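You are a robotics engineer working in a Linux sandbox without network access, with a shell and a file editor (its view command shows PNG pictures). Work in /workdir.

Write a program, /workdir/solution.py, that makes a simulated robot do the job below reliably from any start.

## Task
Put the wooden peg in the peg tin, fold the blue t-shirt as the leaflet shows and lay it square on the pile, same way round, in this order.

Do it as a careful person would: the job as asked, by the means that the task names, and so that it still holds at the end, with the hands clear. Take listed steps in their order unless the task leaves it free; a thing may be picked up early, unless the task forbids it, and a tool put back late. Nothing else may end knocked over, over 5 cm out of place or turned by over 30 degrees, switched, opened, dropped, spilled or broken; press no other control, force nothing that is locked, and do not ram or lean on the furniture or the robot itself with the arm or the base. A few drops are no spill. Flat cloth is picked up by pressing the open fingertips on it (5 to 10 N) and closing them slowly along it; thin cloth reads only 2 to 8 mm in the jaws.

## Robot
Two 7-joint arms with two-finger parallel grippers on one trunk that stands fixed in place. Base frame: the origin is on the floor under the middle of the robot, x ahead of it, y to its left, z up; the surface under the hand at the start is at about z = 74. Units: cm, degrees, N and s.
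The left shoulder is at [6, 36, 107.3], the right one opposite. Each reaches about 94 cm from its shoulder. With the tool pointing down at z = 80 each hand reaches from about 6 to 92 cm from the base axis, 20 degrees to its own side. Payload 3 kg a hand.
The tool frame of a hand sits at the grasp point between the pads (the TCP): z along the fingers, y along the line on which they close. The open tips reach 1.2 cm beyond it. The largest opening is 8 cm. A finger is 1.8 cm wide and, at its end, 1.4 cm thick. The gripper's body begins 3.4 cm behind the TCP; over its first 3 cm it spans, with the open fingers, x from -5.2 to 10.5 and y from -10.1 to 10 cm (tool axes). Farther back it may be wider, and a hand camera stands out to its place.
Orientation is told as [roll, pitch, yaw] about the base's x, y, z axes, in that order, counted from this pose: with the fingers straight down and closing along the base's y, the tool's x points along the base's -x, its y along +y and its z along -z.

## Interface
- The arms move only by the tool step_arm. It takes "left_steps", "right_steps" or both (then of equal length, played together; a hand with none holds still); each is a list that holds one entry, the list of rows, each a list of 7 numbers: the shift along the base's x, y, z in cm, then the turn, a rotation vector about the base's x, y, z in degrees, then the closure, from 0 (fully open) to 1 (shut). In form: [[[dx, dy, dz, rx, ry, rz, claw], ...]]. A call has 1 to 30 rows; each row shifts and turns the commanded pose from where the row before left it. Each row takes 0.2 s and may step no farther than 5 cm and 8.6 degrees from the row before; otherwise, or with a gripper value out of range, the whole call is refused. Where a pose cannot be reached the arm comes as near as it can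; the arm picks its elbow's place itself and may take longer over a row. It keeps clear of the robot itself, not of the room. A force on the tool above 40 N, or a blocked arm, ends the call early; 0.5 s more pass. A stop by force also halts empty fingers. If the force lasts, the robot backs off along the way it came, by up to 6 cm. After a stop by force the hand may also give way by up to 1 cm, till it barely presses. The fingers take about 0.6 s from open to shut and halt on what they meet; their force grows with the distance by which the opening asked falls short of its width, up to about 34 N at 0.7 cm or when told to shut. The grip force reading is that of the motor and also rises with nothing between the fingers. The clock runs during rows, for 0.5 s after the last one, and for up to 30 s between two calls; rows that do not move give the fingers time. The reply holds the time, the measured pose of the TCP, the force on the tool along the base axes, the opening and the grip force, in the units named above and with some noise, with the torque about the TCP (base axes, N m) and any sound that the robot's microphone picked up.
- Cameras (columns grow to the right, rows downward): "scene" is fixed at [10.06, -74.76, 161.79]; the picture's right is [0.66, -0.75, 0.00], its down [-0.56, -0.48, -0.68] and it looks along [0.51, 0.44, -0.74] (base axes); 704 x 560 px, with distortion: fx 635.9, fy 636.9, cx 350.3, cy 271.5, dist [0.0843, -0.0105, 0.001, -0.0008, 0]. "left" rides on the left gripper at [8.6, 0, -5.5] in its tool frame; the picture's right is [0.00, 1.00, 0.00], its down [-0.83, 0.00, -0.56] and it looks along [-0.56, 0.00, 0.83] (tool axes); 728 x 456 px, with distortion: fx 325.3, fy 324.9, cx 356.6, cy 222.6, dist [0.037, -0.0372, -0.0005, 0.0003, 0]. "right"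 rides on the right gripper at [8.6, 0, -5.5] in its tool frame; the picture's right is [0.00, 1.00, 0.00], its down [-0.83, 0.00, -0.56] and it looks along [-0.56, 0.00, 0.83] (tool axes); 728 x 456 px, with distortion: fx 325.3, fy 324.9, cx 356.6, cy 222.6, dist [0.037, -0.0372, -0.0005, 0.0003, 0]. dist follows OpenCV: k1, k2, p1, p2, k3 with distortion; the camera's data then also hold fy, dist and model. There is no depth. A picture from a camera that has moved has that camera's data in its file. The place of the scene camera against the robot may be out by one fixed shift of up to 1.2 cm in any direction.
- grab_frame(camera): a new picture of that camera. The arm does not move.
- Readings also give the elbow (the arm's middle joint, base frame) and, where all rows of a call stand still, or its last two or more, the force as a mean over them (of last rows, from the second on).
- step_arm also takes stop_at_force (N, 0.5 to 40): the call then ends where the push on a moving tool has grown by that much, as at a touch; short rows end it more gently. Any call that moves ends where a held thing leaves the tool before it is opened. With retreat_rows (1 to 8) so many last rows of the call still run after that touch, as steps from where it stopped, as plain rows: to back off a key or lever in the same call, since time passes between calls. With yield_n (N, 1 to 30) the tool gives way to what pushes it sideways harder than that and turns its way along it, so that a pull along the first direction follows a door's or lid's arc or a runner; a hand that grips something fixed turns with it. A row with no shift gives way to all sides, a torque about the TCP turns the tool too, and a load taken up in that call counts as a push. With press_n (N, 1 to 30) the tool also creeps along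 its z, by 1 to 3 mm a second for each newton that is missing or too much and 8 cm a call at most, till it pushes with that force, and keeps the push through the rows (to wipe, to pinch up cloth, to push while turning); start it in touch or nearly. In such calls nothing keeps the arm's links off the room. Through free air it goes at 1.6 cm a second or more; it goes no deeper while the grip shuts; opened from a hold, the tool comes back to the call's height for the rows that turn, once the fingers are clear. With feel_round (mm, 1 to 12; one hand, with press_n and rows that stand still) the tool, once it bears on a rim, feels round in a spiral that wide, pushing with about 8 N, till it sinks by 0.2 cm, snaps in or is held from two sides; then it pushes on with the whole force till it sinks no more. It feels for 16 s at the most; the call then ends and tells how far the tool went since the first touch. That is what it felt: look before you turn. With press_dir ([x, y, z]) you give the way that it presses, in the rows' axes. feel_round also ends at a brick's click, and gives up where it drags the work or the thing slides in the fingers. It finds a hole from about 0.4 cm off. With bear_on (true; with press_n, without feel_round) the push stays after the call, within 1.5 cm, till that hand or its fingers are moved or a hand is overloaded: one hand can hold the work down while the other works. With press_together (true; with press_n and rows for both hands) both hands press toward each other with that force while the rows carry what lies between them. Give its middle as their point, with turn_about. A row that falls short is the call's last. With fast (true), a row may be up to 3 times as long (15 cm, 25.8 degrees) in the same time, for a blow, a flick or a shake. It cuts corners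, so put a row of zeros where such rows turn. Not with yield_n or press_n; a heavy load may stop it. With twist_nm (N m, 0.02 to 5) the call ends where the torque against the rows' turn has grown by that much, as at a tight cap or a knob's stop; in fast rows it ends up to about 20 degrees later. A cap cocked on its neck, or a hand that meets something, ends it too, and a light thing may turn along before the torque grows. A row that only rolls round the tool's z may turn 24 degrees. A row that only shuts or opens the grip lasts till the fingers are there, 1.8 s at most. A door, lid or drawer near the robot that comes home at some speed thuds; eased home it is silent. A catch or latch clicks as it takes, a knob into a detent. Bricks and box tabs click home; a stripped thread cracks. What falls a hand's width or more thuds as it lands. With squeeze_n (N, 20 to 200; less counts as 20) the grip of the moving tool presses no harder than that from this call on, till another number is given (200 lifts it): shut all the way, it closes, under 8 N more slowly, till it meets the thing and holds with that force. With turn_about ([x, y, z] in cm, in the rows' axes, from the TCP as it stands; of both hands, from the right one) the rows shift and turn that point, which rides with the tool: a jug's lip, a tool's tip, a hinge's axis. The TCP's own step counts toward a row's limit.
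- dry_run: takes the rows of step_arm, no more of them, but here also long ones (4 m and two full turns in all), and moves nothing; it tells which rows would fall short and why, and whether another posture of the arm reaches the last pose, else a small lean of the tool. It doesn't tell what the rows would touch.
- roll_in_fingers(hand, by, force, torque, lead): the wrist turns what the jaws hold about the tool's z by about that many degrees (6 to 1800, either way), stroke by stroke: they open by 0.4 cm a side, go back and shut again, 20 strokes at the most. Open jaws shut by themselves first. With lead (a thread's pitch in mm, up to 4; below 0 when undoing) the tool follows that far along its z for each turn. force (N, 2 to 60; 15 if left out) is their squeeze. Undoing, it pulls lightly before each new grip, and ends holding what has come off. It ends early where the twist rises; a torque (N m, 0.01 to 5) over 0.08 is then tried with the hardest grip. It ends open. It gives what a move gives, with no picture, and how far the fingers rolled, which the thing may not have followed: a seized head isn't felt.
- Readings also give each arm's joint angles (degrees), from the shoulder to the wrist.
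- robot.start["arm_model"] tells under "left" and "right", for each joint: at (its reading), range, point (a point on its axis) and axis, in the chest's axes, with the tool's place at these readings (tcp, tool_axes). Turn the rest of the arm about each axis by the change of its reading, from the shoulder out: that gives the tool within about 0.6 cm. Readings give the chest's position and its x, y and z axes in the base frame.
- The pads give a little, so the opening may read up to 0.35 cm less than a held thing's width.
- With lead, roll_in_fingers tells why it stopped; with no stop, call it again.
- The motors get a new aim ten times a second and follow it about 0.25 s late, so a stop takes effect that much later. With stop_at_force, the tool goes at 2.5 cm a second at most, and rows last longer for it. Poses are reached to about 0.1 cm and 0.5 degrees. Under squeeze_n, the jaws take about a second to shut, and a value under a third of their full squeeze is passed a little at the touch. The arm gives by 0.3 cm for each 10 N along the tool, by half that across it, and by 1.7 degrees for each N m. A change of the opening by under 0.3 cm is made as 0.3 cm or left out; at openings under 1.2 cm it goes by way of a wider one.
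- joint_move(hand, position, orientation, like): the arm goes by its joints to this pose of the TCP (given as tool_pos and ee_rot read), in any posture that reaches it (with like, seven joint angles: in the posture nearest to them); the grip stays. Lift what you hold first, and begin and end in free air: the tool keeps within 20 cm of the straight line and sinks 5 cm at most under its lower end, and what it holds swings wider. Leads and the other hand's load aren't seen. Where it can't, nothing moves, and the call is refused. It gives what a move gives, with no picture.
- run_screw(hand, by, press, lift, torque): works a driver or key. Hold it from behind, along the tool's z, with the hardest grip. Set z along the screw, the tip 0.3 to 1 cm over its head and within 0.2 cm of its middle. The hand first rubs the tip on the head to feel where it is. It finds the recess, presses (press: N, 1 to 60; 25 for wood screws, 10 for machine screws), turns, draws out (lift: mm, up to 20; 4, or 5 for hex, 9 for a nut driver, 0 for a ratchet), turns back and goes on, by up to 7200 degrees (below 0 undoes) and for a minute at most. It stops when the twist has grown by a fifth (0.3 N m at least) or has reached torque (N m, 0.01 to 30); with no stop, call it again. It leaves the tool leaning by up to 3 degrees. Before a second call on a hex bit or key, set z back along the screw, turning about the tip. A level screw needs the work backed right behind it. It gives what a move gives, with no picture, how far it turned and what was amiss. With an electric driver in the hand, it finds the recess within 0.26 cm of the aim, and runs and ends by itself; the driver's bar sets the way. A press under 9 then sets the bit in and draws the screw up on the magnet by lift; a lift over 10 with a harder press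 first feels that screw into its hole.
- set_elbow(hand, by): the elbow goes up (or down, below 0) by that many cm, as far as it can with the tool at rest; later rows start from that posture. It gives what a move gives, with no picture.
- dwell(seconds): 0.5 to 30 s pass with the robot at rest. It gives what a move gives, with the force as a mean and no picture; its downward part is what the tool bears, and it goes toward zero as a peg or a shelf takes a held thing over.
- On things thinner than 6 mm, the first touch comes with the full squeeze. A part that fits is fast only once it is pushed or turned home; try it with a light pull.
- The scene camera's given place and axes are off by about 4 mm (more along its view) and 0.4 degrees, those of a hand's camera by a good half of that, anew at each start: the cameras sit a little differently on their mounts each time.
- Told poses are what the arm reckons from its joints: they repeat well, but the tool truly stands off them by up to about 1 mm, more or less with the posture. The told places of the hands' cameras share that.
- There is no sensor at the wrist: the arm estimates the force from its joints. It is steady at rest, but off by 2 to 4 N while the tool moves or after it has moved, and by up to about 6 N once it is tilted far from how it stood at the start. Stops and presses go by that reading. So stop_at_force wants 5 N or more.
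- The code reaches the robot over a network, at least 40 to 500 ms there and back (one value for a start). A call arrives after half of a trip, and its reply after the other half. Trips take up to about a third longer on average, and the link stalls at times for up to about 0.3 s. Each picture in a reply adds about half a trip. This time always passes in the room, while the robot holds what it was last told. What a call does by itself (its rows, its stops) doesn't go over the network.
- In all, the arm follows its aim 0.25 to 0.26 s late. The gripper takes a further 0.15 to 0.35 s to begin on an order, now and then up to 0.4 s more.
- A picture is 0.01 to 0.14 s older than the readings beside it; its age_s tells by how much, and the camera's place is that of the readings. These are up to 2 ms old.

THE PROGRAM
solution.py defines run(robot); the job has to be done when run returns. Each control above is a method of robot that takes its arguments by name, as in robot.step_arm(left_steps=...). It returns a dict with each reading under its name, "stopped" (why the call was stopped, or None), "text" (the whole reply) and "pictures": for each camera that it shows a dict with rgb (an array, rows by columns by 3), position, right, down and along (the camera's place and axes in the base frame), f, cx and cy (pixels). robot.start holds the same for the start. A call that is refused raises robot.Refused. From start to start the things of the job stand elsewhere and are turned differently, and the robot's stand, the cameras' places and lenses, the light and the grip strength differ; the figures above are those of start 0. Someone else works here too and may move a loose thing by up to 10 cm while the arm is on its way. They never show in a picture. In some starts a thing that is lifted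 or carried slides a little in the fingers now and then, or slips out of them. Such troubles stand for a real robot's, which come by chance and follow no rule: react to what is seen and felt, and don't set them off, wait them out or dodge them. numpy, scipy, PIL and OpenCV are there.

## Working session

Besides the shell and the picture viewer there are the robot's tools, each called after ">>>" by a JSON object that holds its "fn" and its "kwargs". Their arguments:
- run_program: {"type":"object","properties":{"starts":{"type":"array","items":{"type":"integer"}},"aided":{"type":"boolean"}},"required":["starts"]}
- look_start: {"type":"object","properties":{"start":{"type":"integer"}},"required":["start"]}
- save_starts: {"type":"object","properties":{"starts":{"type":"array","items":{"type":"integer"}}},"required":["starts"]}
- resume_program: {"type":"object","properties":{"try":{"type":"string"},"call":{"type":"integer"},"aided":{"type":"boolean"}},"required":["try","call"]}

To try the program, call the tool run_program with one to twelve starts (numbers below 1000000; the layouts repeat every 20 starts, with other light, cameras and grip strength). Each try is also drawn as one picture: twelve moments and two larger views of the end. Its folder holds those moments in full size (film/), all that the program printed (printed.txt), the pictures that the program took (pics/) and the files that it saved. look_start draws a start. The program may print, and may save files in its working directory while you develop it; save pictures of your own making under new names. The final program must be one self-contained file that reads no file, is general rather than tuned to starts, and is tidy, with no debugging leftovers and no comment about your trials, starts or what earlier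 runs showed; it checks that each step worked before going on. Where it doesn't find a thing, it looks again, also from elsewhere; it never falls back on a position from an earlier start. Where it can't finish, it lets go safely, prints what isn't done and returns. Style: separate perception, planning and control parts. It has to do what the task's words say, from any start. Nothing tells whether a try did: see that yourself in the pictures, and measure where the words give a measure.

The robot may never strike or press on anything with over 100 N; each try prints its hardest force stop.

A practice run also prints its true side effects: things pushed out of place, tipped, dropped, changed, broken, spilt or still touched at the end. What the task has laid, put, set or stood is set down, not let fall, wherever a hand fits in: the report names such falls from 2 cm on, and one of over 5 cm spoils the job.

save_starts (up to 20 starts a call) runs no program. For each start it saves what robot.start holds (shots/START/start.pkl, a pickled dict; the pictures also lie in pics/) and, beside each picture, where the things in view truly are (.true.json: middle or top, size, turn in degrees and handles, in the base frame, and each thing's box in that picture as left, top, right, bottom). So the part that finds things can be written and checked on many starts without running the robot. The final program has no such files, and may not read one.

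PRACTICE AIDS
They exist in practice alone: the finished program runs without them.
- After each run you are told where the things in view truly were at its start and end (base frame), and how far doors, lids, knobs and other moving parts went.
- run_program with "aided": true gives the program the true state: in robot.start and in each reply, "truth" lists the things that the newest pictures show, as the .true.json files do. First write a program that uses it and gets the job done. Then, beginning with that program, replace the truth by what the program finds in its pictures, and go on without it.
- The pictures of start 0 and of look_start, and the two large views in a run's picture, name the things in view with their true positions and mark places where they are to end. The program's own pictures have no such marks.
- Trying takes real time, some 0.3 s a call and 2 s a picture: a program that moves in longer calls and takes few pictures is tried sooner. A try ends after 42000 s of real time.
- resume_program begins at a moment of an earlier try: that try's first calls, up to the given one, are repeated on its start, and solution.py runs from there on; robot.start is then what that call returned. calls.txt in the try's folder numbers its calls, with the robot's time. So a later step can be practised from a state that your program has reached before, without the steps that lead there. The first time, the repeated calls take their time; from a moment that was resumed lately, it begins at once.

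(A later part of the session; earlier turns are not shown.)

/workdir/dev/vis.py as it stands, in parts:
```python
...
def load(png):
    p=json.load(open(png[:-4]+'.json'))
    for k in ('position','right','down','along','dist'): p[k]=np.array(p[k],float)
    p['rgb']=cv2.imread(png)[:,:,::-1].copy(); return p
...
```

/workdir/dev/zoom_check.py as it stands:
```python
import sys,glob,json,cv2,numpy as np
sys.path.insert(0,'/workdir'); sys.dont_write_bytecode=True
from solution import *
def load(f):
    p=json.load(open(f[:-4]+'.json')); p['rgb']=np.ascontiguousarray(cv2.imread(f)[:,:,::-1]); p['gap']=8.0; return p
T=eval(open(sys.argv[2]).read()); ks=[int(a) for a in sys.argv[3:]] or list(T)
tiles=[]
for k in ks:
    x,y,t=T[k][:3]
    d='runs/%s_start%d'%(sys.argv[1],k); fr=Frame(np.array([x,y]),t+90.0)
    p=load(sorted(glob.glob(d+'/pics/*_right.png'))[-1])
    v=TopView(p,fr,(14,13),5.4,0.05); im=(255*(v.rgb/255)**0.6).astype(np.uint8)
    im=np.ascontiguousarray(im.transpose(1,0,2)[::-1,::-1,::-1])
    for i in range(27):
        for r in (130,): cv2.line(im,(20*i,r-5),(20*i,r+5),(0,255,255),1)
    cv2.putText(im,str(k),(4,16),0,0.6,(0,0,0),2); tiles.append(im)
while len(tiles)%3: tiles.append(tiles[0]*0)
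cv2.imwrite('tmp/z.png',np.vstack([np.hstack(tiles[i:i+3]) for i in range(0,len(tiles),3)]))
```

>>> {"fn": "run_program", "kwargs": {"starts": [3015,3121,3243,3358,3479,3586,3600,3724,3847,3965,4088,4109]}}

```text
start 3015: the program ran to its end; ended at 248 s after 118 calls; force stops 0; side effects: none; picture: runs/035_start3015/film.png
truly, at the start (base frame, cm): wooden peg middle [33.9, 16.9, 74.8], turned 93.0 degrees; peg tin middle [42.7, 26.7, 76.5], turned 179.0 degrees; blue t-shirt middle [50.1, -19.5, 74.2], its own corners (two of the hem, then the upper outer ends) [[28.2, -37.7, 74.2], [25.8, -4.5, 74.2], [59.8, 6.5, 74.3], [63.3, -43.8, 74.3]], the middle of its top edge [70.3, -18.0, 74.2], 100% lying open
truly, at the end (base frame, cm): blue t-shirt middle [50.0, -62.4, 79.4], its own corners (two of the hem, then the upper outer ends) [[61.4, -60.1, 78.6], [60.1, -68.4, 78.6], [53.9, -56.7, 80.5], [51.8, -69.4, 79.5]], the middle of its top edge [60.7, -63.9, 78.4], 26% lying open; folded blue t-shirt middle [50.5, -62.3, 77.1], turned -100.0 degrees; folded blue t-shirt middle [51.3, -63.3, 75.0], turned -101.0 degrees; t-shirt leaflet middle [80.5, -60.8, 87.3], turned -85.0 degrees
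Done: the peg is in its tin and the folded t-shirt lies on the pile.

start 3121: the program ran to its end; ended at 264 s after 118 calls; force stops 0; side effects: none; picture: runs/035_start3121/film.png
truly, at the start (base frame, cm): wooden peg middle [31.2, 8.4, 74.8], turned -30.0 degrees; peg tin middle [68.1, 12.4, 76.5], turned 160.0 degrees; blue t-shirt middle [46.6, -20.0, 74.2], its own corners (two of the hem, then the upper outer ends) [[24.5, -38.0, 74.2], [22.5, -4.8, 74.2], [56.5, 5.9, 74.3], [59.6, -44.4, 74.3]], the middle of its top edge [66.9, -18.7, 74.2], 100% lying open; folded blue t-shirt middle [51.8, -62.7, 77.1], turned -69.0 degrees; folded blue t-shirt middle [52.6, -61.8, 75.0], turned -72.0 degrees
truly, at the end (base frame, cm): wooden peg middle [68.1, 12.3, 77.3], turned -20.0 degrees; peg tin middle [68.1, 12.4, 76.5], turned 160.0 degrees; blue t-shirt middle [51.0, -62.4, 79.4], its own corners (two of the hem, then the upper outer ends) [[59.5, -56.0, 78.8], [62.0, -63.8, 78.9], [52.2, -56.4, 79.6], [56.6, -67.0, 79.2]], the middle of its top edge [61.3, -58.6, 78.3], 27% lying open; folded blue t-shirt middle [50.9, -62.4, 77.1], turned -72.0 degrees; folded blue t-shirt middle [52.0, -62.1, 75.0], turned -73.0 degrees; t-shirt leaflet middle [79.9, -60.7, 87.3], turned -88.0 degrees
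Done: the peg is in its tin and the folded t-shirt lies on the pile.

start 3243: the program ran to its end; ended at 299 s after 127 calls; force stops 0; side effects: none; picture: runs/035_start3243/film.png
truly, at the start (base frame, cm): wooden peg middle [43.9, 12.0, 74.8], turned 90.0 degrees; peg tin middle [54.6, 20.2, 76.5], turned -119.0 degrees; blue t-shirt middle [48.0, -20.4, 74.2], its own corners (two of the hem, then the upper outer ends) [[25.0, -37.3, 74.2], [24.7, -4.0, 74.2], [59.2, 5.0, 74.3], [59.8, -45.5, 74.3]], the middle of its top edge [68.3, -20.2, 74.2], 100% lying open
truly, at the end (base frame, cm): peg tin middle [54.6, 20.2, 76.5], turned -119.0 degrees; blue t-shirt middle [47.1, -61.4, 79.3], its own corners (two of the hem, then the upper outer ends) [[56.1, -54.4, 78.9], [56.9, -63.4, 78.9], [50.0, -55.0, 79.8], [51.3, -65.8, 79.4]], the middle of its top edge [58.0, -58.3, 78.0], 28% lying open; folded blue t-shirt middle [47.0, -61.6, 77.1], turned -78.0 degrees; folded blue t-shirt middle [48.2, -61.0, 75.0], turned -79.0 degrees; t-shirt leaflet middle [77.1, -66.0, 87.3], turned -87.0 degrees
Done: the peg is in its tin and the folded t-shirt lies on the pile.

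start 3358: the program ran to its end; ended at 269 s after 131 calls; force stops 0; side effects: none; picture: runs/035_start3358/film.png
truly, at the start (base frame, cm): wooden peg middle [30.7, 26.1, 74.8], turned 29.0 degrees; peg tin middle [52.2, 19.8, 76.5], turned 130.0 degrees; blue t-shirt middle [49.4, -16.1, 74.2], its own corners (two of the hem, then the upper outer ends) [[27.0, -33.7, 74.2], [25.6, -0.4, 74.2], [59.8, 9.6, 74.3], [62.0, -40.8, 74.3]], the middle of its top edge [69.7, -15.2, 74.2], 100% lying open
truly, at the end (base frame, cm): wooden peg middle [52.2, 19.9, 77.3], turned -16.0 degrees; peg tin middle [52.3, 19.9, 76.5], turned 130.0 degrees; blue t-shirt middle [41.3, -52.5, 79.4], its own corners (two of the hem, then the upper outer ends) [[51.6, -51.9, 79.1], [50.5, -59.5, 79.0], [46.3, -47.1, 79.2], [43.8, -59.0, 80.4]], the middle of its top edge [52.4, -53.8, 78.7], 27% lying open; folded blue t-shirt middle [41.5, -52.6, 77.1], turned -104.0 degrees; folded blue t-shirt middle [42.2, -53.4, 75.0], turned -104.0 degrees; t-shirt leaflet middle [78.7, -56.1, 87.3], turned -90.0 degrees
Done: the peg is in its tin and the folded t-shirt lies on the pile.

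start 3479: the program ran to its end; ended at 262 s after 127 calls; force stops 0; side effects: none; picture: runs/035_start3479/film.png
truly, at the start (base frame, cm): wooden peg middle [44.0, -0.4, 74.8], turned -68.0 degrees; peg tin middle [33.9, 17.1, 76.5], turned -100.0 degrees; blue t-shirt middle [48.2, -24.3, 74.2], its own corners (two of the hem, then the upper outer ends) [[26.2, -42.5, 74.2], [24.0, -9.3, 74.2], [58.0, 1.6, 74.3], [61.4, -48.8, 74.3]], the middle of its top edge [68.5, -23.0, 74.2], 100% lying open
truly, at the end (base frame, cm): blue t-shirt middle [45.1, -66.6, 79.4], its own corners (two of the hem, then the upper outer ends) [[54.0, -61.9, 78.8], [55.7, -68.8, 78.8], [48.0, -60.1, 80.5], [50.0, -71.8, 79.6]], the middle of its top edge [55.7, -63.5, 78.0], 26% lying open; folded blue t-shirt middle [44.7, -66.4, 77.1], turned -78.0 degrees; folded blue t-shirt middle [45.9, -65.8, 75.0], turned -78.0 degrees; t-shirt leaflet middle [84.2, -54.6, 87.3], turned -86.0 degrees
Done: the peg is in its tin and the folded t-shirt lies on the pile.

start 3586: the program ran to its end; ended at 265 s after 118 calls; force stops 0; side effects: none; picture: runs/035_start3586/film.png
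truly, at the start (base frame, cm): wooden peg middle [36.1, 10.7, 74.8], turned -107.0 degrees; peg tin middle [53.6, 19.1, 76.5], turned -21.0 degrees; blue t-shirt middle [49.2, -14.4, 74.2], its own corners (two of the hem, then the upper outer ends) [[28.5, -34.0, 74.2], [24.1, -1.0, 74.2], [57.3, 12.1, 74.3], [63.9, -37.9, 74.3]], the middle of its top edge [69.3, -11.7, 74.2], 100% lying open
truly, at the end (base frame, cm): peg tin middle [53.7, 19.2, 76.5], turned -21.0 degrees; blue t-shirt middle [44.1, -65.0, 79.4], its own corners (two of the hem, then the upper outer ends) [[53.7, -58.5, 78.8], [55.4, -65.6, 79.0], [45.9, -58.9, 79.1], [49.4, -69.9, 80.0]], the middle of its top edge [54.7, -62.5, 78.8], 26% lying open; folded blue t-shirt middle [44.1, -65.2, 77.1], turned -78.0 degrees; folded blue t-shirt middle [45.3, -64.6, 75.0], turned -79.0 degrees; t-shirt leaflet middle [77.6, -65.0, 87.3], turned -81.0 degrees
Done: the peg is in its tin and the folded t-shirt lies on the pile.

start 3600: the program ran to its end; ended at 227 s after 109 calls; force stops 0; side effects: none; picture: runs/035_start3600/film.png
truly, at the start (base frame, cm): wooden peg middle [58.9, 17.7, 74.8], turned 1.0 degrees; peg tin middle [49.2, 19.0, 76.5], turned 58.0 degrees; blue t-shirt middle [55.1, -14.5, 74.2], its own corners (two of the hem, then the upper outer ends) [[33.2, -32.7, 74.2], [30.8, 0.5, 74.2], [64.8, 11.5, 74.3], [68.3, -38.8, 74.3]], the middle of its top edge [75.3, -13.0, 74.2], 100% lying open
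truly, at the end (base frame, cm): wooden peg middle [49.3, 19.1, 77.3], turned -21.0 degrees; peg tin middle [49.3, 19.1, 76.5], turned 58.0 degrees; blue t-shirt middle [47.0, -51.0, 79.3], its own corners (two of the hem, then the upper outer ends) [[56.9, -49.1, 78.7], [55.9, -56.5, 78.9], [51.9, -45.7, 79.5], [49.3, -58.0, 79.8]], the middle of its top edge [58.2, -54.0, 77.7], 27% lying open; folded blue t-shirt middle [46.9, -50.6, 77.1], turned -101.0 degrees; folded blue t-shirt middle [47.6, -51.6, 75.0], turned -102.0 degrees; t-shirt leaflet middle [87.1, -52.2, 87.3], turned -93.0 degrees
Done: the peg is in its tin and the folded t-shirt lies on the pile.

start 3724: the program ran to its end; ended at 233 s after 109 calls; force stops 0; side effects: none; picture: runs/035_start3724/film.png
truly, at the start (base frame, cm): wooden peg middle [31.1, 19.8, 74.8], turned 63.0 degrees; peg tin middle [41.5, 8.0, 76.5], turned 134.0 degrees; blue t-shirt middle [48.1, -18.1, 74.2], its own corners (two of the hem, then the upper outer ends) [[26.4, -36.6, 74.2], [23.7, -3.4, 74.2], [57.5, 7.9, 74.3], [61.6, -42.4, 74.3]], the middle of its top edge [68.3, -16.5, 74.2], 100% lying open; folded blue t-shirt middle [40.0, -60.0, 77.1], turned -107.0 degrees; t-shirt leaflet middle [81.7, -50.6, 87.3], turned -92.0 degrees; folded blue t-shirt middle [40.9, -59.8, 75.0], turned -110.0 degrees
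truly, at the end (base frame, cm): wooden peg middle [41.6, 8.0, 77.5], turned -57.0 degrees; peg tin middle [41.5, 8.0, 76.5], turned 134.0 degrees; blue t-shirt middle [38.8, -59.2, 79.5], its own corners (two of the hem, then the upper outer ends) [[49.1, -59.5, 78.7], [45.9, -66.3, 78.6], [45.0, -55.9, 80.5], [40.1, -66.6, 79.9]], the middle of its top edge [50.1, -61.4, 78.3], 27% lying open; folded blue t-shirt middle [39.5, -59.2, 77.1], turned -110.0 degrees; folded blue t-shirt middle [40.1, -59.6, 75.0], turned -110.0 degrees
Done: the peg is in its tin and the folded t-shirt lies on the pile.

start 3847: the program ran to its end; ended at 260 s after 118 calls; force stops 0; side effects: none; picture: runs/035_start3847/film.png
truly, at the start (base frame, cm): wooden peg middle [40.4, 10.1, 74.8], turned 101.0 degrees; peg tin middle [65.8, 18.2, 76.5], turned -130.0 degrees; blue t-shirt middle [47.9, -24.4, 74.2], its own corners (two of the hem, then the upper outer ends) [[26.7, -43.5, 74.2], [23.1, -10.4, 74.2], [56.6, 1.9, 74.3], [62.1, -48.2, 74.3]], the middle of its top edge [68.1, -22.2, 74.2], 100% lying open; t-shirt leaflet middle [84.0, -53.3, 87.3], turned -91.0 degrees
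truly, at the end (base frame, cm): peg tin middle [65.8, 18.2, 76.5], turned -130.0 degrees; blue t-shirt middle [51.7, -63.4, 79.3], its own corners (two of the hem, then the upper outer ends) [[60.9, -58.8, 78.8], [61.9, -66.4, 78.9], [55.7, -57.6, 80.1], [54.2, -68.5, 79.6]], the middle of its top edge [63.3, -63.4, 78.2], 28% lying open; folded blue t-shirt middle [51.8, -62.7, 77.1], turned -85.0 degrees; folded blue t-shirt middle [53.1, -62.4, 75.0], turned -86.0 degrees; t-shirt leaflet middle [84.0, -53.3, 87.3], turned -91.0 degrees
Done: the peg is in its tin and the folded t-shirt lies on the pile.

start 3965: the program ran to its end; ended at 299 s after 127 calls; force stops 0; side effects: none; picture: runs/035_start3965/film.png
truly, at the start (base frame, cm): wooden peg middle [41.2, 13.2, 74.8], turned -68.0 degrees; peg tin middle [59.4, 16.8, 76.5], turned 139.0 degrees; blue t-shirt middle [57.3, -21.3, 74.2], its own corners (two of the hem, then the upper outer ends) [[35.3, -39.4, 74.2], [33.2, -6.2, 74.2], [67.2, 4.6, 74.3], [70.4, -45.8, 74.3]], the middle of its top edge [77.6, -20.1, 74.2], 100% lying open
truly, at the end (base frame, cm): wooden peg middle [59.3, 16.3, 77.5], turned 166.0 degrees; peg tin middle [59.4, 16.8, 76.5], turned 139.0 degrees; blue t-shirt middle [47.0, -64.3, 79.4], its own corners (two of the hem, then the upper outer ends) [[56.4, -61.3, 79.2], [56.3, -66.9, 79.5], [51.6, -59.8, 80.7], [51.0, -70.1, 79.6]], the middle of its top edge [58.2, -65.2, 78.2], 27% lying open; folded blue t-shirt middle [47.1, -64.1, 77.1], turned -93.0 degrees; folded blue t-shirt middle [48.0, -64.6, 75.0], turned -94.0 degrees
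Done: the peg is in its tin and the folded t-shirt lies on the pile.

start 4088: the program ran to its end; ended at 295 s after 118 calls; force stops 0; side effects: none; picture: runs/035_start4088/film.png
truly, at the start (base frame, cm): wooden peg middle [33.5, 1.8, 74.8], turned 20.0 degrees; peg tin middle [68.3, 11.5, 76.5], turned -154.0 degrees; blue t-shirt middle [52.1, -24.7, 74.2], its own corners (two of the hem, then the upper outer ends) [[29.8, -42.3, 74.2], [28.2, -9.1, 74.2], [62.4, 1.1, 74.3], [64.7, -49.3, 74.3]], the middle of its top edge [72.4, -23.7, 74.2], 100% lying open; folded blue t-shirt middle [47.4, -64.2, 77.1], turned -69.0 degrees; folded blue t-shirt middle [48.3, -63.3, 75.0], turned -72.0 degrees
truly, at the end (base frame, cm): wooden peg middle [68.4, 11.5, 77.3], turned -15.0 degrees; peg tin middle [68.3, 11.5, 76.5], turned -154.0 degrees; blue t-shirt middle [46.9, -63.7, 79.4], its own corners (two of the hem, then the upper outer ends) [[54.9, -58.0, 79.3], [57.5, -64.9, 78.6], [49.1, -56.9, 79.8], [53.4, -67.3, 79.7]], the middle of its top edge [57.0, -59.3, 78.3], 27% lying open; folded blue t-shirt middle [46.9, -63.8, 77.1], turned -72.0 degrees; folded blue t-shirt middle [48.0, -63.5, 75.0], turned -73.0 degrees; t-shirt leaflet middle [82.9, -69.7, 87.3], turned -83.0 degrees
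Done: the peg is in its tin and the folded t-shirt lies on the pile.

start 4109: the program ran to its end; ended at 257 s after 118 calls; force stops 0; side effects: none; picture: runs/035_start4109/film.png
truly, at the start (base frame, cm): wooden peg middle [36.3, -3.6, 74.8], turned -163.0 degrees; peg tin middle [64.4, 6.1, 76.5], turned 36.0 degrees; blue t-shirt middle [54.1, -30.9, 74.2], its own corners (two of the hem, then the upper outer ends) [[32.8, -49.9, 74.2], [29.4, -16.7, 74.2], [62.9, -4.6, 74.3], [68.1, -54.8, 74.3]], the middle of its top edge [74.3, -28.8, 74.2], 100% lying open; folded blue t-shirt middle [45.5, -68.8, 77.1], turned -121.0 degrees; folded blue t-shirt middle [46.4, -68.5, 75.0], turned -124.0 degrees
truly, at the end (base frame, cm): wooden peg middle [64.5, 5.9, 77.4], turned 155.0 degrees; peg tin middle [64.5, 6.2, 76.5], turned 36.0 degrees; blue t-shirt middle [44.5, -68.2, 79.3], its own corners (two of the hem, then the upper outer ends) [[54.6, -69.8, 79.0], [49.9, -76.6, 78.9], [51.7, -66.8, 79.7], [45.2, -75.7, 79.6]], the middle of its top edge [54.6, -73.7, 77.7], 28% lying open; folded blue t-shirt middle [44.4, -67.8, 77.1], turned -123.0 degrees; folded blue t-shirt middle [44.9, -68.0, 75.0], turned -124.0 degrees; t-shirt leaflet middle [82.6, -74.2, 87.3], turned -93.0 degrees
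Done: the peg is in its tin and the folded t-shirt lies on the pile.
```

```bash
cd /workdir; cat > tmp/t035.txt <<'EOF'
{3015:(50.5,-62.3,-100,60.7,-63.9,42.7,26.7),3121:(50.9,-62.4,-72,61.3,-58.6,68.1,12.4),3243:(47.0,-61.6,-78,58.0,-58.3,54.6,20.2),3358:(41.5,-52.6,-104,52.4,-53.8,52.3,19.9),3479:(44.7,-66.4,-78,55.7,-63.5,33.9,17.1),3586:(44.1,-65.2,-78,54.7,-62.5,53.7,19.2),3600:(46.9,-50.6,-101,58.2,-54.0,49.3,19.1),3724:(39.5,-59.2,-110,50.1,-61.4,41.5,8.0),3847:(51.8,-62.7,-85,63.3,-63.4,65.8,18.2),3965:(47.1,-64.1,-93,58.2,-65.2,59.4,16.8),4088:(46.9,-63.8,-72,57.0,-59.3,68.3,11.5),4109:(44.4,-67.8,-123,54.6,-73.7,64.5,6.2)}
EOF
ls runs/035_start3015; python3 dev/final_check.py 035 tmp/t035.txt; python3 dev/zoom_check.py 035 tmp/t035.txt; python3 -c "
import cv2; im=cv2.imread('tmp/z.png'); cv2.imwrite('tmp/z.png',cv2.resize(im,None,fx=0.7,fy=0.7,interpolation=cv2.INTER_AREA))"
```

```text
calls.txt
film
film.png
pics
printed.txt
solution.py
 3015 size 18.0 x 21.5 (mid width 17.2) turn +2 | edges vs pile: fold -1.2 collar -0.0 left -0.3 right -0.6 | most out of own side 0.4 | neck aside +0.0
 3121 size 18.9 x 22.4 (mid width 18.2) turn +1 | edges vs pile: fold -1.1 collar +0.7 left +0.2 right -0.2 | most out of own side 0.5 | neck aside +0.1
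 3243 size 19.4 x 22.2 (mid width 18.2) turn +1 | edges vs pile: fold -0.7 collar +0.1 left +0.4 right +0.2 | most out of own side 0.9 | neck aside +0.6
 3358 size 19.0 x 22.3 (mid width 17.4) turn +3 | edges vs pile: fold -0.7 collar +0.4 left +0.6 right -0.5 | most out of own side 0.9 | neck aside +0.7
 3479 size 18.5 x 22.3 (mid width 17.6) turn +2 | edges vs pile: fold -1.0 collar +0.5 left +0.0 right -0.3 | most out of own side 0.5 | neck aside +0.2
 3586 size 18.6 x 22.3 (mid width 17.5) turn +2 | edges vs pile: fold -1.3 collar +0.8 left +0.3 right -0.6 | most out of own side 0.6 | neck aside -0.1
 3600 size 18.3 x 22.8 (mid width 17.6) turn +1 | edges vs pile: fold -1.0 collar +0.9 left -0.7 right +0.2 | most out of own side 0.5 | neck aside -0.8
 3724 size 19.0 x 23.1 (mid width 18.0) turn +2 | edges vs pile: fold +0.6 collar -0.1 left +0.6 right -0.5 | most out of own side 0.6 | neck aside +0.9
 3847 size 19.6 x 22.4 (mid width 18.1) turn -0 | edges vs pile: fold -0.6 collar +0.1 left -0.4 right +1.1 | most out of own side 0.8 | neck aside -1.0
 3965 size 19.3 x 22.6 (mid width 18.2) turn +1 | edges vs pile: fold -0.6 collar +0.3 left +0.0 right +0.4 | most out of own side 0.7 | neck aside -0.4
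 4088 size 19.0 x 22.3 (mid width 17.8) turn +3 | edges vs pile: fold -0.9 collar +0.6 left +0.8 right -0.7 | most out of own side 0.6 | neck aside +0.2
 4109 size 18.8 x 22.6 (mid width 17.9) turn +1 | edges vs pile: fold -0.8 collar +0.6 left -0.0 right -0.1 | most out of own side 0.6 | neck aside +0.6
```

View /workdir/tmp/z.png

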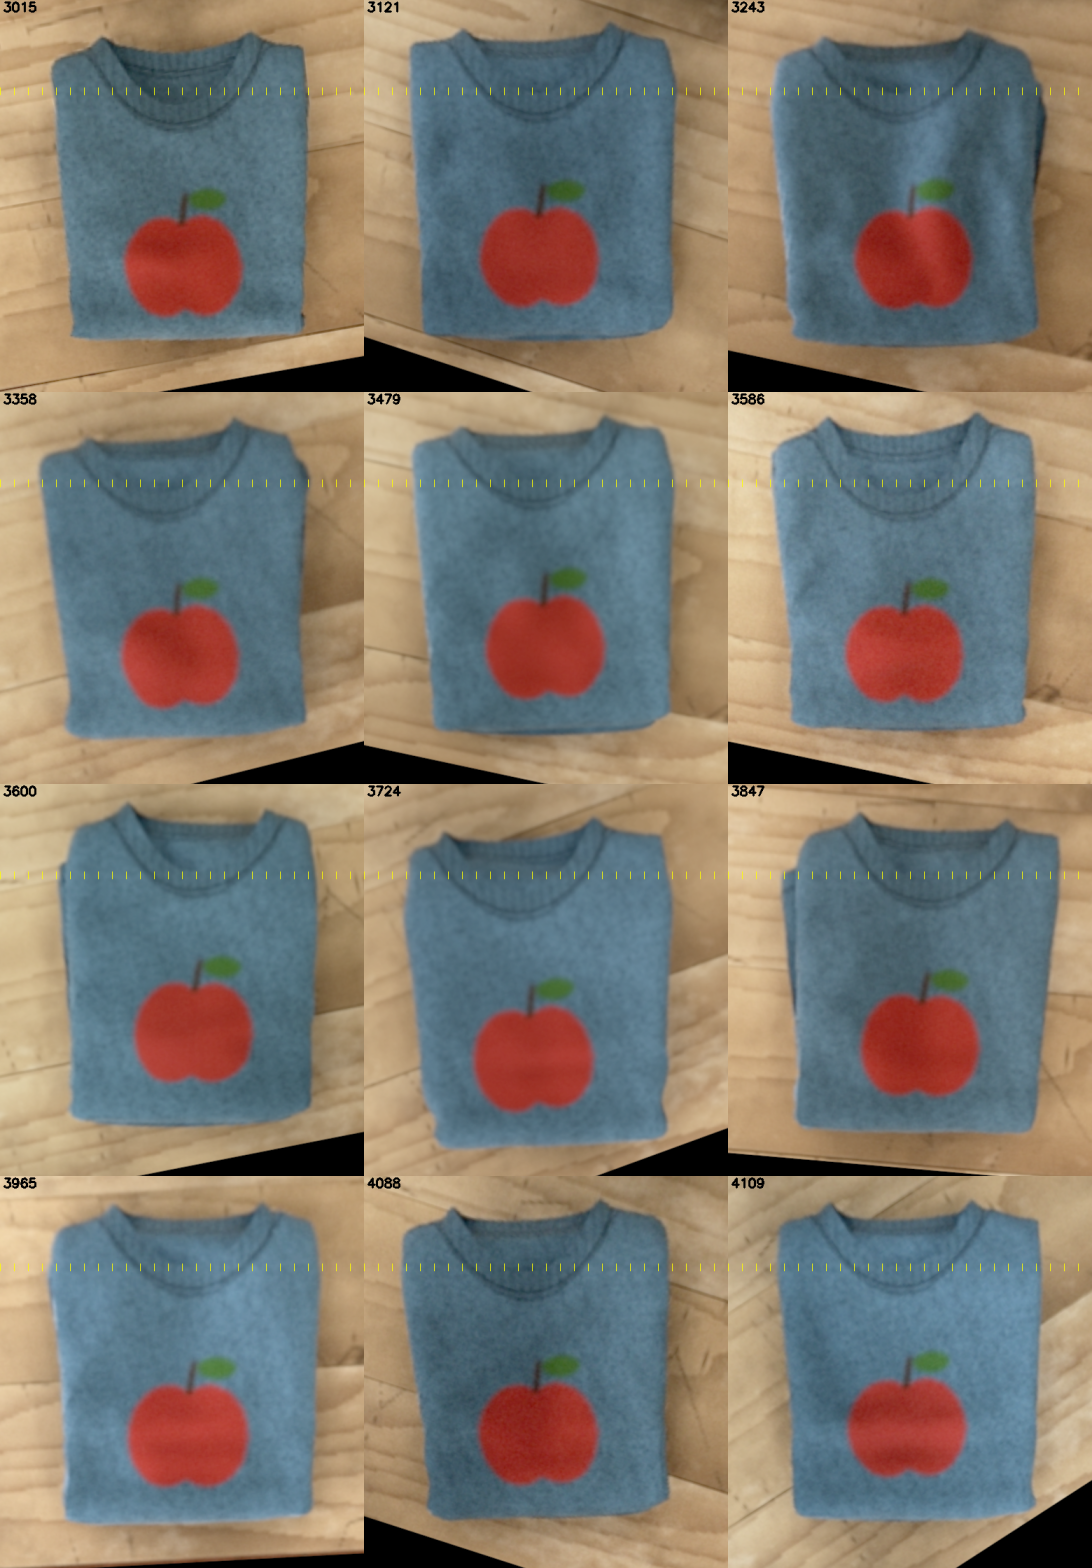

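View /workdir/tmp/m.png

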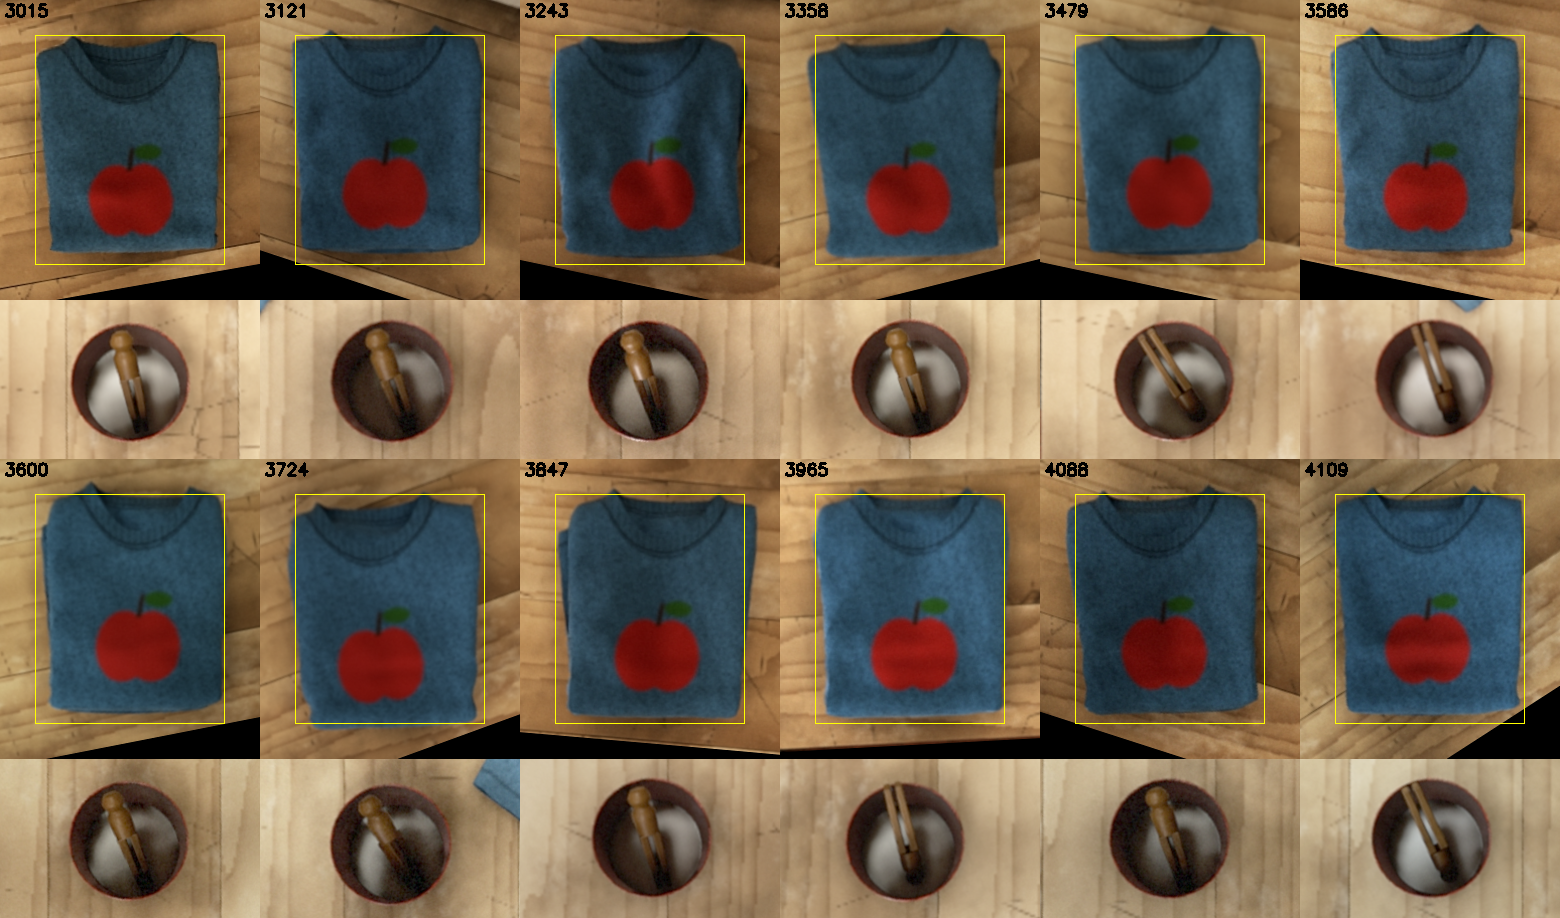

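>>> {"fn": "run_program", "kwargs": {"starts": [4202,4310,4431,4552,4673,4794,4816,4937]}}

```text
start 4202: the program ran to its end; ended at 280 s after 127 calls; force stops 0; side effects: none; picture: runs/036_start4202/film.png
truly, at the start (base frame, cm): wooden peg middle [37.3, 8.0, 74.8], turned 110.0 degrees; peg tin middle [67.5, 10.2, 76.5], turned 12.0 degrees; blue t-shirt middle [48.5, -26.3, 74.2], its own corners (two of the hem, then the upper outer ends) [[25.7, -43.4, 74.2], [25.0, -10.1, 74.2], [59.5, -0.8, 74.3], [60.5, -51.3, 74.3]], the middle of its top edge [68.8, -25.9, 74.2], 100% lying open; folded blue t-shirt middle [50.6, -66.3, 77.1], turned -109.0 degrees; folded blue t-shirt middle [51.5, -66.1, 75.0], turned -111.0 degrees; t-shirt leaflet middle [80.7, -59.9, 87.3], turned -87.0 degrees
truly, at the end (base frame, cm): wooden peg middle [67.2, 10.4, 77.3], turned -24.0 degrees; peg tin middle [67.5, 10.2, 76.5], turned 12.0 degrees; blue t-shirt middle [49.7, -65.7, 79.4], its own corners (two of the hem, then the upper outer ends) [[61.5, -65.2, 78.7], [58.4, -73.2, 78.7], [54.3, -61.1, 80.1], [49.6, -72.9, 79.6]], the middle of its top edge [60.0, -68.8, 78.6], 26% lying open; folded blue t-shirt middle [49.9, -65.8, 77.1], turned -111.0 degrees; folded blue t-shirt middle [50.6, -66.1, 75.0], turned -112.0 degrees; t-shirt leaflet middle [80.7, -59.9, 87.3], turned -87.0 degrees
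Done: the peg is in its tin and the folded t-shirt lies on the pile.

start 4310: the program ran to its end; ended at 254 s after 118 calls; force stops 0; side effects: none; picture: runs/036_start4310/film.png
truly, at the start (base frame, cm): wooden peg middle [63.0, 6.4, 74.8], turned -130.0 degrees; peg tin middle [41.6, 15.1, 76.5], turned 33.0 degrees; blue t-shirt middle [55.3, -26.3, 74.2], its own corners (two of the hem, then the upper outer ends) [[33.2, -44.3, 74.2], [31.2, -11.1, 74.2], [65.3, -0.5, 74.3], [68.3, -50.8, 74.3]], the middle of its top edge [75.6, -25.1, 74.2], 100% lying open
truly, at the end (base frame, cm): blue t-shirt middle [56.5, -65.9, 79.3], its own corners (two of the hem, then the upper outer ends) [[67.6, -66.3, 78.9], [64.7, -72.8, 78.7], [62.2, -62.7, 79.8], [57.8, -73.1, 79.3]], the middle of its top edge [66.5, -70.5, 78.6], 27% lying open; folded blue t-shirt middle [56.9, -66.1, 77.1], turned -115.0 degrees; folded blue t-shirt middle [57.7, -66.2, 75.0], turned -116.0 degrees; t-shirt leaflet middle [88.6, -59.2, 87.3], turned -94.0 degrees
Done: the peg is in its tin and the folded t-shirt lies on the pile.

start 4431: the program ran to its end; ended at 294 s after 148 calls; force stops 0; side effects: none; picture: runs/036_start4431/film.png
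truly, at the start (base frame, cm): wooden peg middle [39.0, 12.1, 74.8], turned -69.0 degrees; peg tin middle [57.9, 12.7, 76.5], turned -174.0 degrees; blue t-shirt middle [49.8, -22.5, 74.2], its own corners (two of the hem, then the upper outer ends) [[27.4, -40.0, 74.2], [26.0, -6.8, 74.2], [60.2, 3.2, 74.3], [62.3, -47.2, 74.3]], the middle of its top edge [70.1, -21.6, 74.2], 100% lying open
truly, at the end (base frame, cm): peg tin middle [58.0, 12.9, 76.5], turned -174.0 degrees; blue t-shirt middle [51.5, -64.6, 79.4], its own corners (two of the hem, then the upper outer ends) [[62.2, -61.4, 78.7], [61.3, -70.1, 78.8], [55.8, -59.0, 79.3], [54.2, -70.5, 80.3]], the middle of its top edge [62.5, -66.3, 78.4], 27% lying open; folded blue t-shirt middle [51.7, -64.4, 77.1], turned -97.0 degrees; folded blue t-shirt middle [52.6, -65.2, 75.0], turned -97.0 degrees; t-shirt leaflet middle [83.6, -52.1, 87.3], turned -92.0 degrees
Done: the peg is in its tin and the folded t-shirt lies on the pile.

start 4552: the program ran to its end; ended at 265 s after 118 calls; force stops 0; side effects: none; picture: runs/036_start4552/film.png
truly, at the start (base frame, cm): wooden peg middle [50.8, 20.5, 74.8], turned -100.0 degrees; peg tin middle [48.4, 11.3, 76.5], turned -138.0 degrees; blue t-shirt middle [50.1, -19.4, 74.2], its own corners (two of the hem, then the upper outer ends) [[28.2, -37.7, 74.2], [25.8, -4.5, 74.2], [59.8, 6.6, 74.3], [63.4, -43.8, 74.3]], the middle of its top edge [70.3, -18.0, 74.2], 100% lying open; t-shirt leaflet middle [82.6, -49.5, 87.3], turned -86.0 degrees; folded blue t-shirt middle [51.7, -59.1, 77.1], turned -80.0 degrees; folded blue t-shirt middle [52.8, -57.9, 75.0], turned -82.0 degrees
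truly, at the end (base frame, cm): wooden peg middle [48.4, 11.1, 77.6], turned 151.0 degrees; peg tin middle [48.8, 11.8, 76.5], turned -139.0 degrees; blue t-shirt middle [51.0, -58.4, 79.4], its own corners (two of the hem, then the upper outer ends) [[60.1, -51.1, 78.7], [61.2, -61.7, 78.8], [55.1, -52.6, 79.1], [56.5, -62.9, 80.5]], the middle of its top edge [61.8, -55.9, 78.3], 27% lying open; folded blue t-shirt middle [51.1, -58.8, 77.1], turned -83.0 degrees; folded blue t-shirt middle [52.3, -58.2, 75.0], turned -83.0 degrees; t-shirt leaflet middle [82.6, -49.5, 87.3], turned -86.0 degrees
Done: the peg is in its tin and the folded t-shirt lies on the pile.

start 4673: the program ran to its end; ended at 268 s after 118 calls; force stops 0; side effects: none; picture: runs/036_start4673/film.png
truly, at the start (base frame, cm): wooden peg middle [55.0, 8.1, 74.8], turned 0.0 degrees; peg tin middle [66.2, 23.0, 76.5], turned 12.0 degrees; blue t-shirt middle [60.1, -24.5, 74.2], its own corners (two of the hem, then the upper outer ends) [[38.2, -42.7, 74.2], [35.8, -9.5, 74.2], [69.8, 1.5, 74.3], [73.3, -48.8, 74.3]], the middle of its top edge [80.3, -23.0, 74.2], 100% lying open
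truly, at the end (base frame, cm): wooden peg middle [66.1, 23.0, 77.3], turned -18.0 degrees; peg tin middle [66.2, 23.0, 76.5], turned 12.0 degrees; blue t-shirt middle [59.4, -66.6, 79.4], its own corners (two of the hem, then the upper outer ends) [[66.8, -57.9, 78.7], [70.8, -66.9, 79.1], [59.7, -59.8, 79.9], [65.9, -70.1, 79.2]], the middle of its top edge [68.7, -60.9, 78.5], 27% lying open; folded blue t-shirt middle [59.6, -66.6, 77.1], turned -65.0 degrees; folded blue t-shirt middle [60.7, -66.7, 75.0], turned -65.0 degrees; t-shirt leaflet middle [93.4, -56.6, 87.3], turned -85.0 degrees
Done: the peg is in its tin and the folded t-shirt lies on the pile.

start 4794: the program ran to its end; ended at 238 s after 109 calls; force stops 0; side effects: none; picture: runs/036_start4794/film.png
truly, at the start (base frame, cm): wooden peg middle [50.1, 22.1, 74.8], turned 172.0 degrees; peg tin middle [41.1, 20.1, 76.5], turned 55.0 degrees; blue t-shirt middle [58.6, -14.6, 74.2], its own corners (two of the hem, then the upper outer ends) [[37.0, -33.2, 74.2], [34.1, 0.0, 74.2], [67.9, 11.5, 74.3], [72.2, -38.8, 74.3]], the middle of its top edge [78.8, -12.9, 74.2], 100% lying open; folded blue t-shirt middle [55.5, -56.9, 77.1], turned -75.0 degrees; folded blue t-shirt middle [56.5, -55.7, 75.0], turned -78.0 degrees; t-shirt leaflet middle [91.4, -52.5, 87.3], turned -83.0 degrees
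truly, at the end (base frame, cm): blue t-shirt middle [54.1, -57.3, 79.3], its own corners (two of the hem, then the upper outer ends) [[63.4, -53.1, 79.1], [64.9, -58.3, 79.1], [57.3, -51.0, 79.5], [57.8, -62.5, 79.2]], the middle of its top edge [65.4, -56.0, 78.4], 26% lying open; folded blue t-shirt middle [54.1, -57.1, 77.1], turned -78.0 degrees; folded blue t-shirt middle [55.2, -56.5, 75.0], turned -79.0 degrees; t-shirt leaflet middle [91.4, -52.5, 87.3], turned -83.0 degrees
Done: the peg is in its tin and the folded t-shirt lies on the pile.

start 4816: the program ran to its end; ended at 274 s after 127 calls; force stops 0; side effects: none; picture: runs/036_start4816/film.png
truly, at the start (base frame, cm): wooden peg middle [45.5, 19.9, 74.8], turned 160.0 degrees; peg tin middle [57.4, 2.2, 76.5], turned 166.0 degrees; blue t-shirt middle [62.9, -25.6, 74.2], its own corners (two of the hem, then the upper outer ends) [[40.3, -43.0, 74.2], [39.2, -9.7, 74.2], [73.6, 0.1, 74.3], [75.2, -50.4, 74.3]], the middle of its top edge [83.2, -24.9, 74.2], 100% lying open
truly, at the end (base frame, cm): wooden peg middle [57.6, 2.3, 77.3], turned -36.0 degrees; peg tin middle [57.6, 2.4, 76.5], turned 165.0 degrees; blue t-shirt middle [55.1, -65.0, 79.4], its own corners (two of the hem, then the upper outer ends) [[65.1, -63.4, 78.6], [63.2, -71.4, 78.8], [60.3, -61.1, 80.5], [58.4, -72.4, 79.8]], the middle of its top edge [66.8, -67.4, 78.0], 28% lying open; folded blue t-shirt middle [55.4, -64.7, 77.1], turned -103.0 degrees; folded blue t-shirt middle [56.2, -65.5, 75.0], turned -104.0 degrees; t-shirt leaflet middle [91.1, -70.4, 87.3], turned -97.0 degrees
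Done: the peg is in its tin and the folded t-shirt lies on the pile.

start 4937: the program ran to its end; ended at 234 s after 109 calls; force stops 0; side effects: none; picture: runs/036_start4937/film.png
truly, at the start (base frame, cm): wooden peg middle [47.3, 23.9, 74.8], turned -23.0 degrees; peg tin middle [58.8, 26.1, 76.5], turned 62.0 degrees; blue t-shirt middle [47.1, -10.4, 74.2], its own corners (two of the hem, then the upper outer ends) [[25.5, -29.1, 74.2], [22.6, 4.1, 74.2], [56.3, 15.7, 74.3], [60.8, -34.6, 74.3]], the middle of its top edge [67.3, -8.6, 74.2], 100% lying open
truly, at the end (base frame, cm): wooden peg middle [58.9, 25.9, 77.4], turned 170.0 degrees; peg tin middle [58.9, 26.4, 76.5], turned 62.0 degrees; blue t-shirt middle [39.0, -58.7, 79.4], its own corners (two of the hem, then the upper outer ends) [[47.7, -54.1, 78.9], [49.2, -61.9, 78.6], [42.9, -52.5, 80.5], [43.7, -63.4, 79.9]], the middle of its top edge [50.2, -57.0, 77.8], 28% lying open; folded blue t-shirt middle [38.5, -58.3, 77.1], turned -78.0 degrees; folded blue t-shirt middle [39.7, -57.8, 75.0], turned -79.0 degrees; t-shirt leaflet middle [81.5, -54.4, 87.3], turned -102.0 degrees
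Done: the peg is in its tin and the folded t-shirt lies on the pile.
```

```bash
cd /workdir; python3 - <<'EOF'
import glob,json
for d in sorted(glob.glob('runs/03[56]_*')):
    s=[]
    for f in sorted(glob.glob(d+'/pics/*.json'))[3:]:
        p=json.load(open(f)); s.append(f.split('_')[-1][0].upper()+'%d'%round(p['position'][2]-74))
    print(d[14:],*s)
EOF
```

```text
3015 L50 L50 L26 L17 L50 L50 L26 L17 L16 L26 L26 R58 R50 L10 R10 R48 L9 R9 R48 R48 L8 R8 R38 R42 R42 R38 L8 R10 R42 R42
3121 L50 L50 L26 L17 L16 L26 L26 R58 R50 L10 R10 R48 R48 L9 R10 R48 R48 L8 R8 R38 R42 R42 R38 L8 R10 R42 R42
3243 L50 L50 L26 L17 L16 L26 L26 R58 R50 L9 R10 R48 R48 L9 R10 R48 R48 R48 L8 R8 R38 R42 R42 R38 L8 R10 R42 R42
3358 L50 L50 L26 L17 L50 L50 L26 L17 L16 L26 L26 R58 R50 L9 R10 R48 R48 L9 R10 R48 R48 L8 R8 R38 R42 R42 R38 L8 R10 R42 R42
3479 L50 L50 L26 L17 L16 L26 L26 R58 R50 L10 R9 R48 R48 R48 L9 R10 R48 R48 L8 R8 R38 R42 R42 R38 L8 R10 R42 R42
3586 L50 L50 L26 L17 L16 L26 L26 R58 R50 L9 R10 R48 R48 L9 R9 R48 R48 L8 R8 R38 R42 R42 R38 L8 R10 R42 R42
3600 L50 L50 L26 L17 L16 L26 L26 R58 R50 L9 R10 R48 L9 R10 R48 R48 L8 R8 R38 R42 R42 R38 L8 R10 R42 R42
3724 L50 L50 L26 L17 L16 L26 L26 R58 R50 L10 R10 R48 L9 R10 R48 R48 L8 R8 R38 R42 R42 R38 L8 R10 R42 R42
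3847 L50 L50 L26 L17 L16 L26 L26 R58 R50 L9 R10 R48 R48 L10 R10 R48 R48 L8 R8 R38 R42 R42 R38 L8 R10 R42 R42
3965 L50 L50 L26 L17 L16 L26 L26 R58 R50 L10 R9 R48 R48 L10 R10 R48 R48 R48 L8 R8 R38 R42 R42 R38 L8 R10 R42 R42
4088 L50 L50 L26 L17 L16 L26 L26 R58 R50 L10 R10 R48 R48 L10 R10 R48 R48 L8 R8 R38 R42 R42 R38 L8 R10 R42 R42
4109 L50 L50 L26 L17 L16 L26 L26 R58 R50 L9 R10 R48 R48 L9 R10 R48 R48 L8 R8 R38 R42 R42 R38 L8 R10 R42 R42
4202 L50 L50 L26 L17 L16 L26 L26 R58 R50 L9 R9 R48 R48 L9 R9 R48 R48 R48 L8 R8 R38 R42 R42 R38 L8 R10 R42 R42
4310 L50 L50 L26 L17 L16 L26 L26 R58 R50 L9 R10 R48 R48 L9 R10 R48 R48 L8 R8 R38 R42 R42 R38 L8 R10 R42 R42
4431 L50 L50 L26 L17 L50 L50 L26 L17 L50 L50 L26 L17 L16 L26 L26 R58 R50 L9 R10 R48 R48 L9 R9 R48 R48 R48 L8 R8 R38 R42 R42 R38 L8 R10 R42 R42
4552 L50 L50 L26 L17 L16 L26 L26 R58 R50 L10 R10 R48 R48 L9 R10 R48 R48 L8 R8 R38 R42 R42 R38 L8 R10 R42 R42
4673 L50 L50 L26 L17 L16 L26 L26 R58 R50 L9 R10 R48 R48 L9 R10 R48 R48 L8 R8 R38 R42 R42 R38 L8 R10 R42 R42
4794 L50 L50 L26 L17 L16 L26 L26 R58 R50 L9 R9 R48 L10 R10 R48 R48 L8 R8 R38 R42 R42 R38 L8 R10 R42 R42
4816 L50 L50 L26 L17 L16 L26 L26 R58 R50 L10 R10 R48 R48 L10 R10 R48 R48 R48 L8 R8 R38 R42 R42 R38 L8 R10 R42 R42
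4937 L50 L50 L26 L17 L16 L26 L26 R58 R50 L10 R10 R48 L10 R10 R48 R48 L8 R8 R38 R42 R42 R38 L8 R10 R42 R42
```

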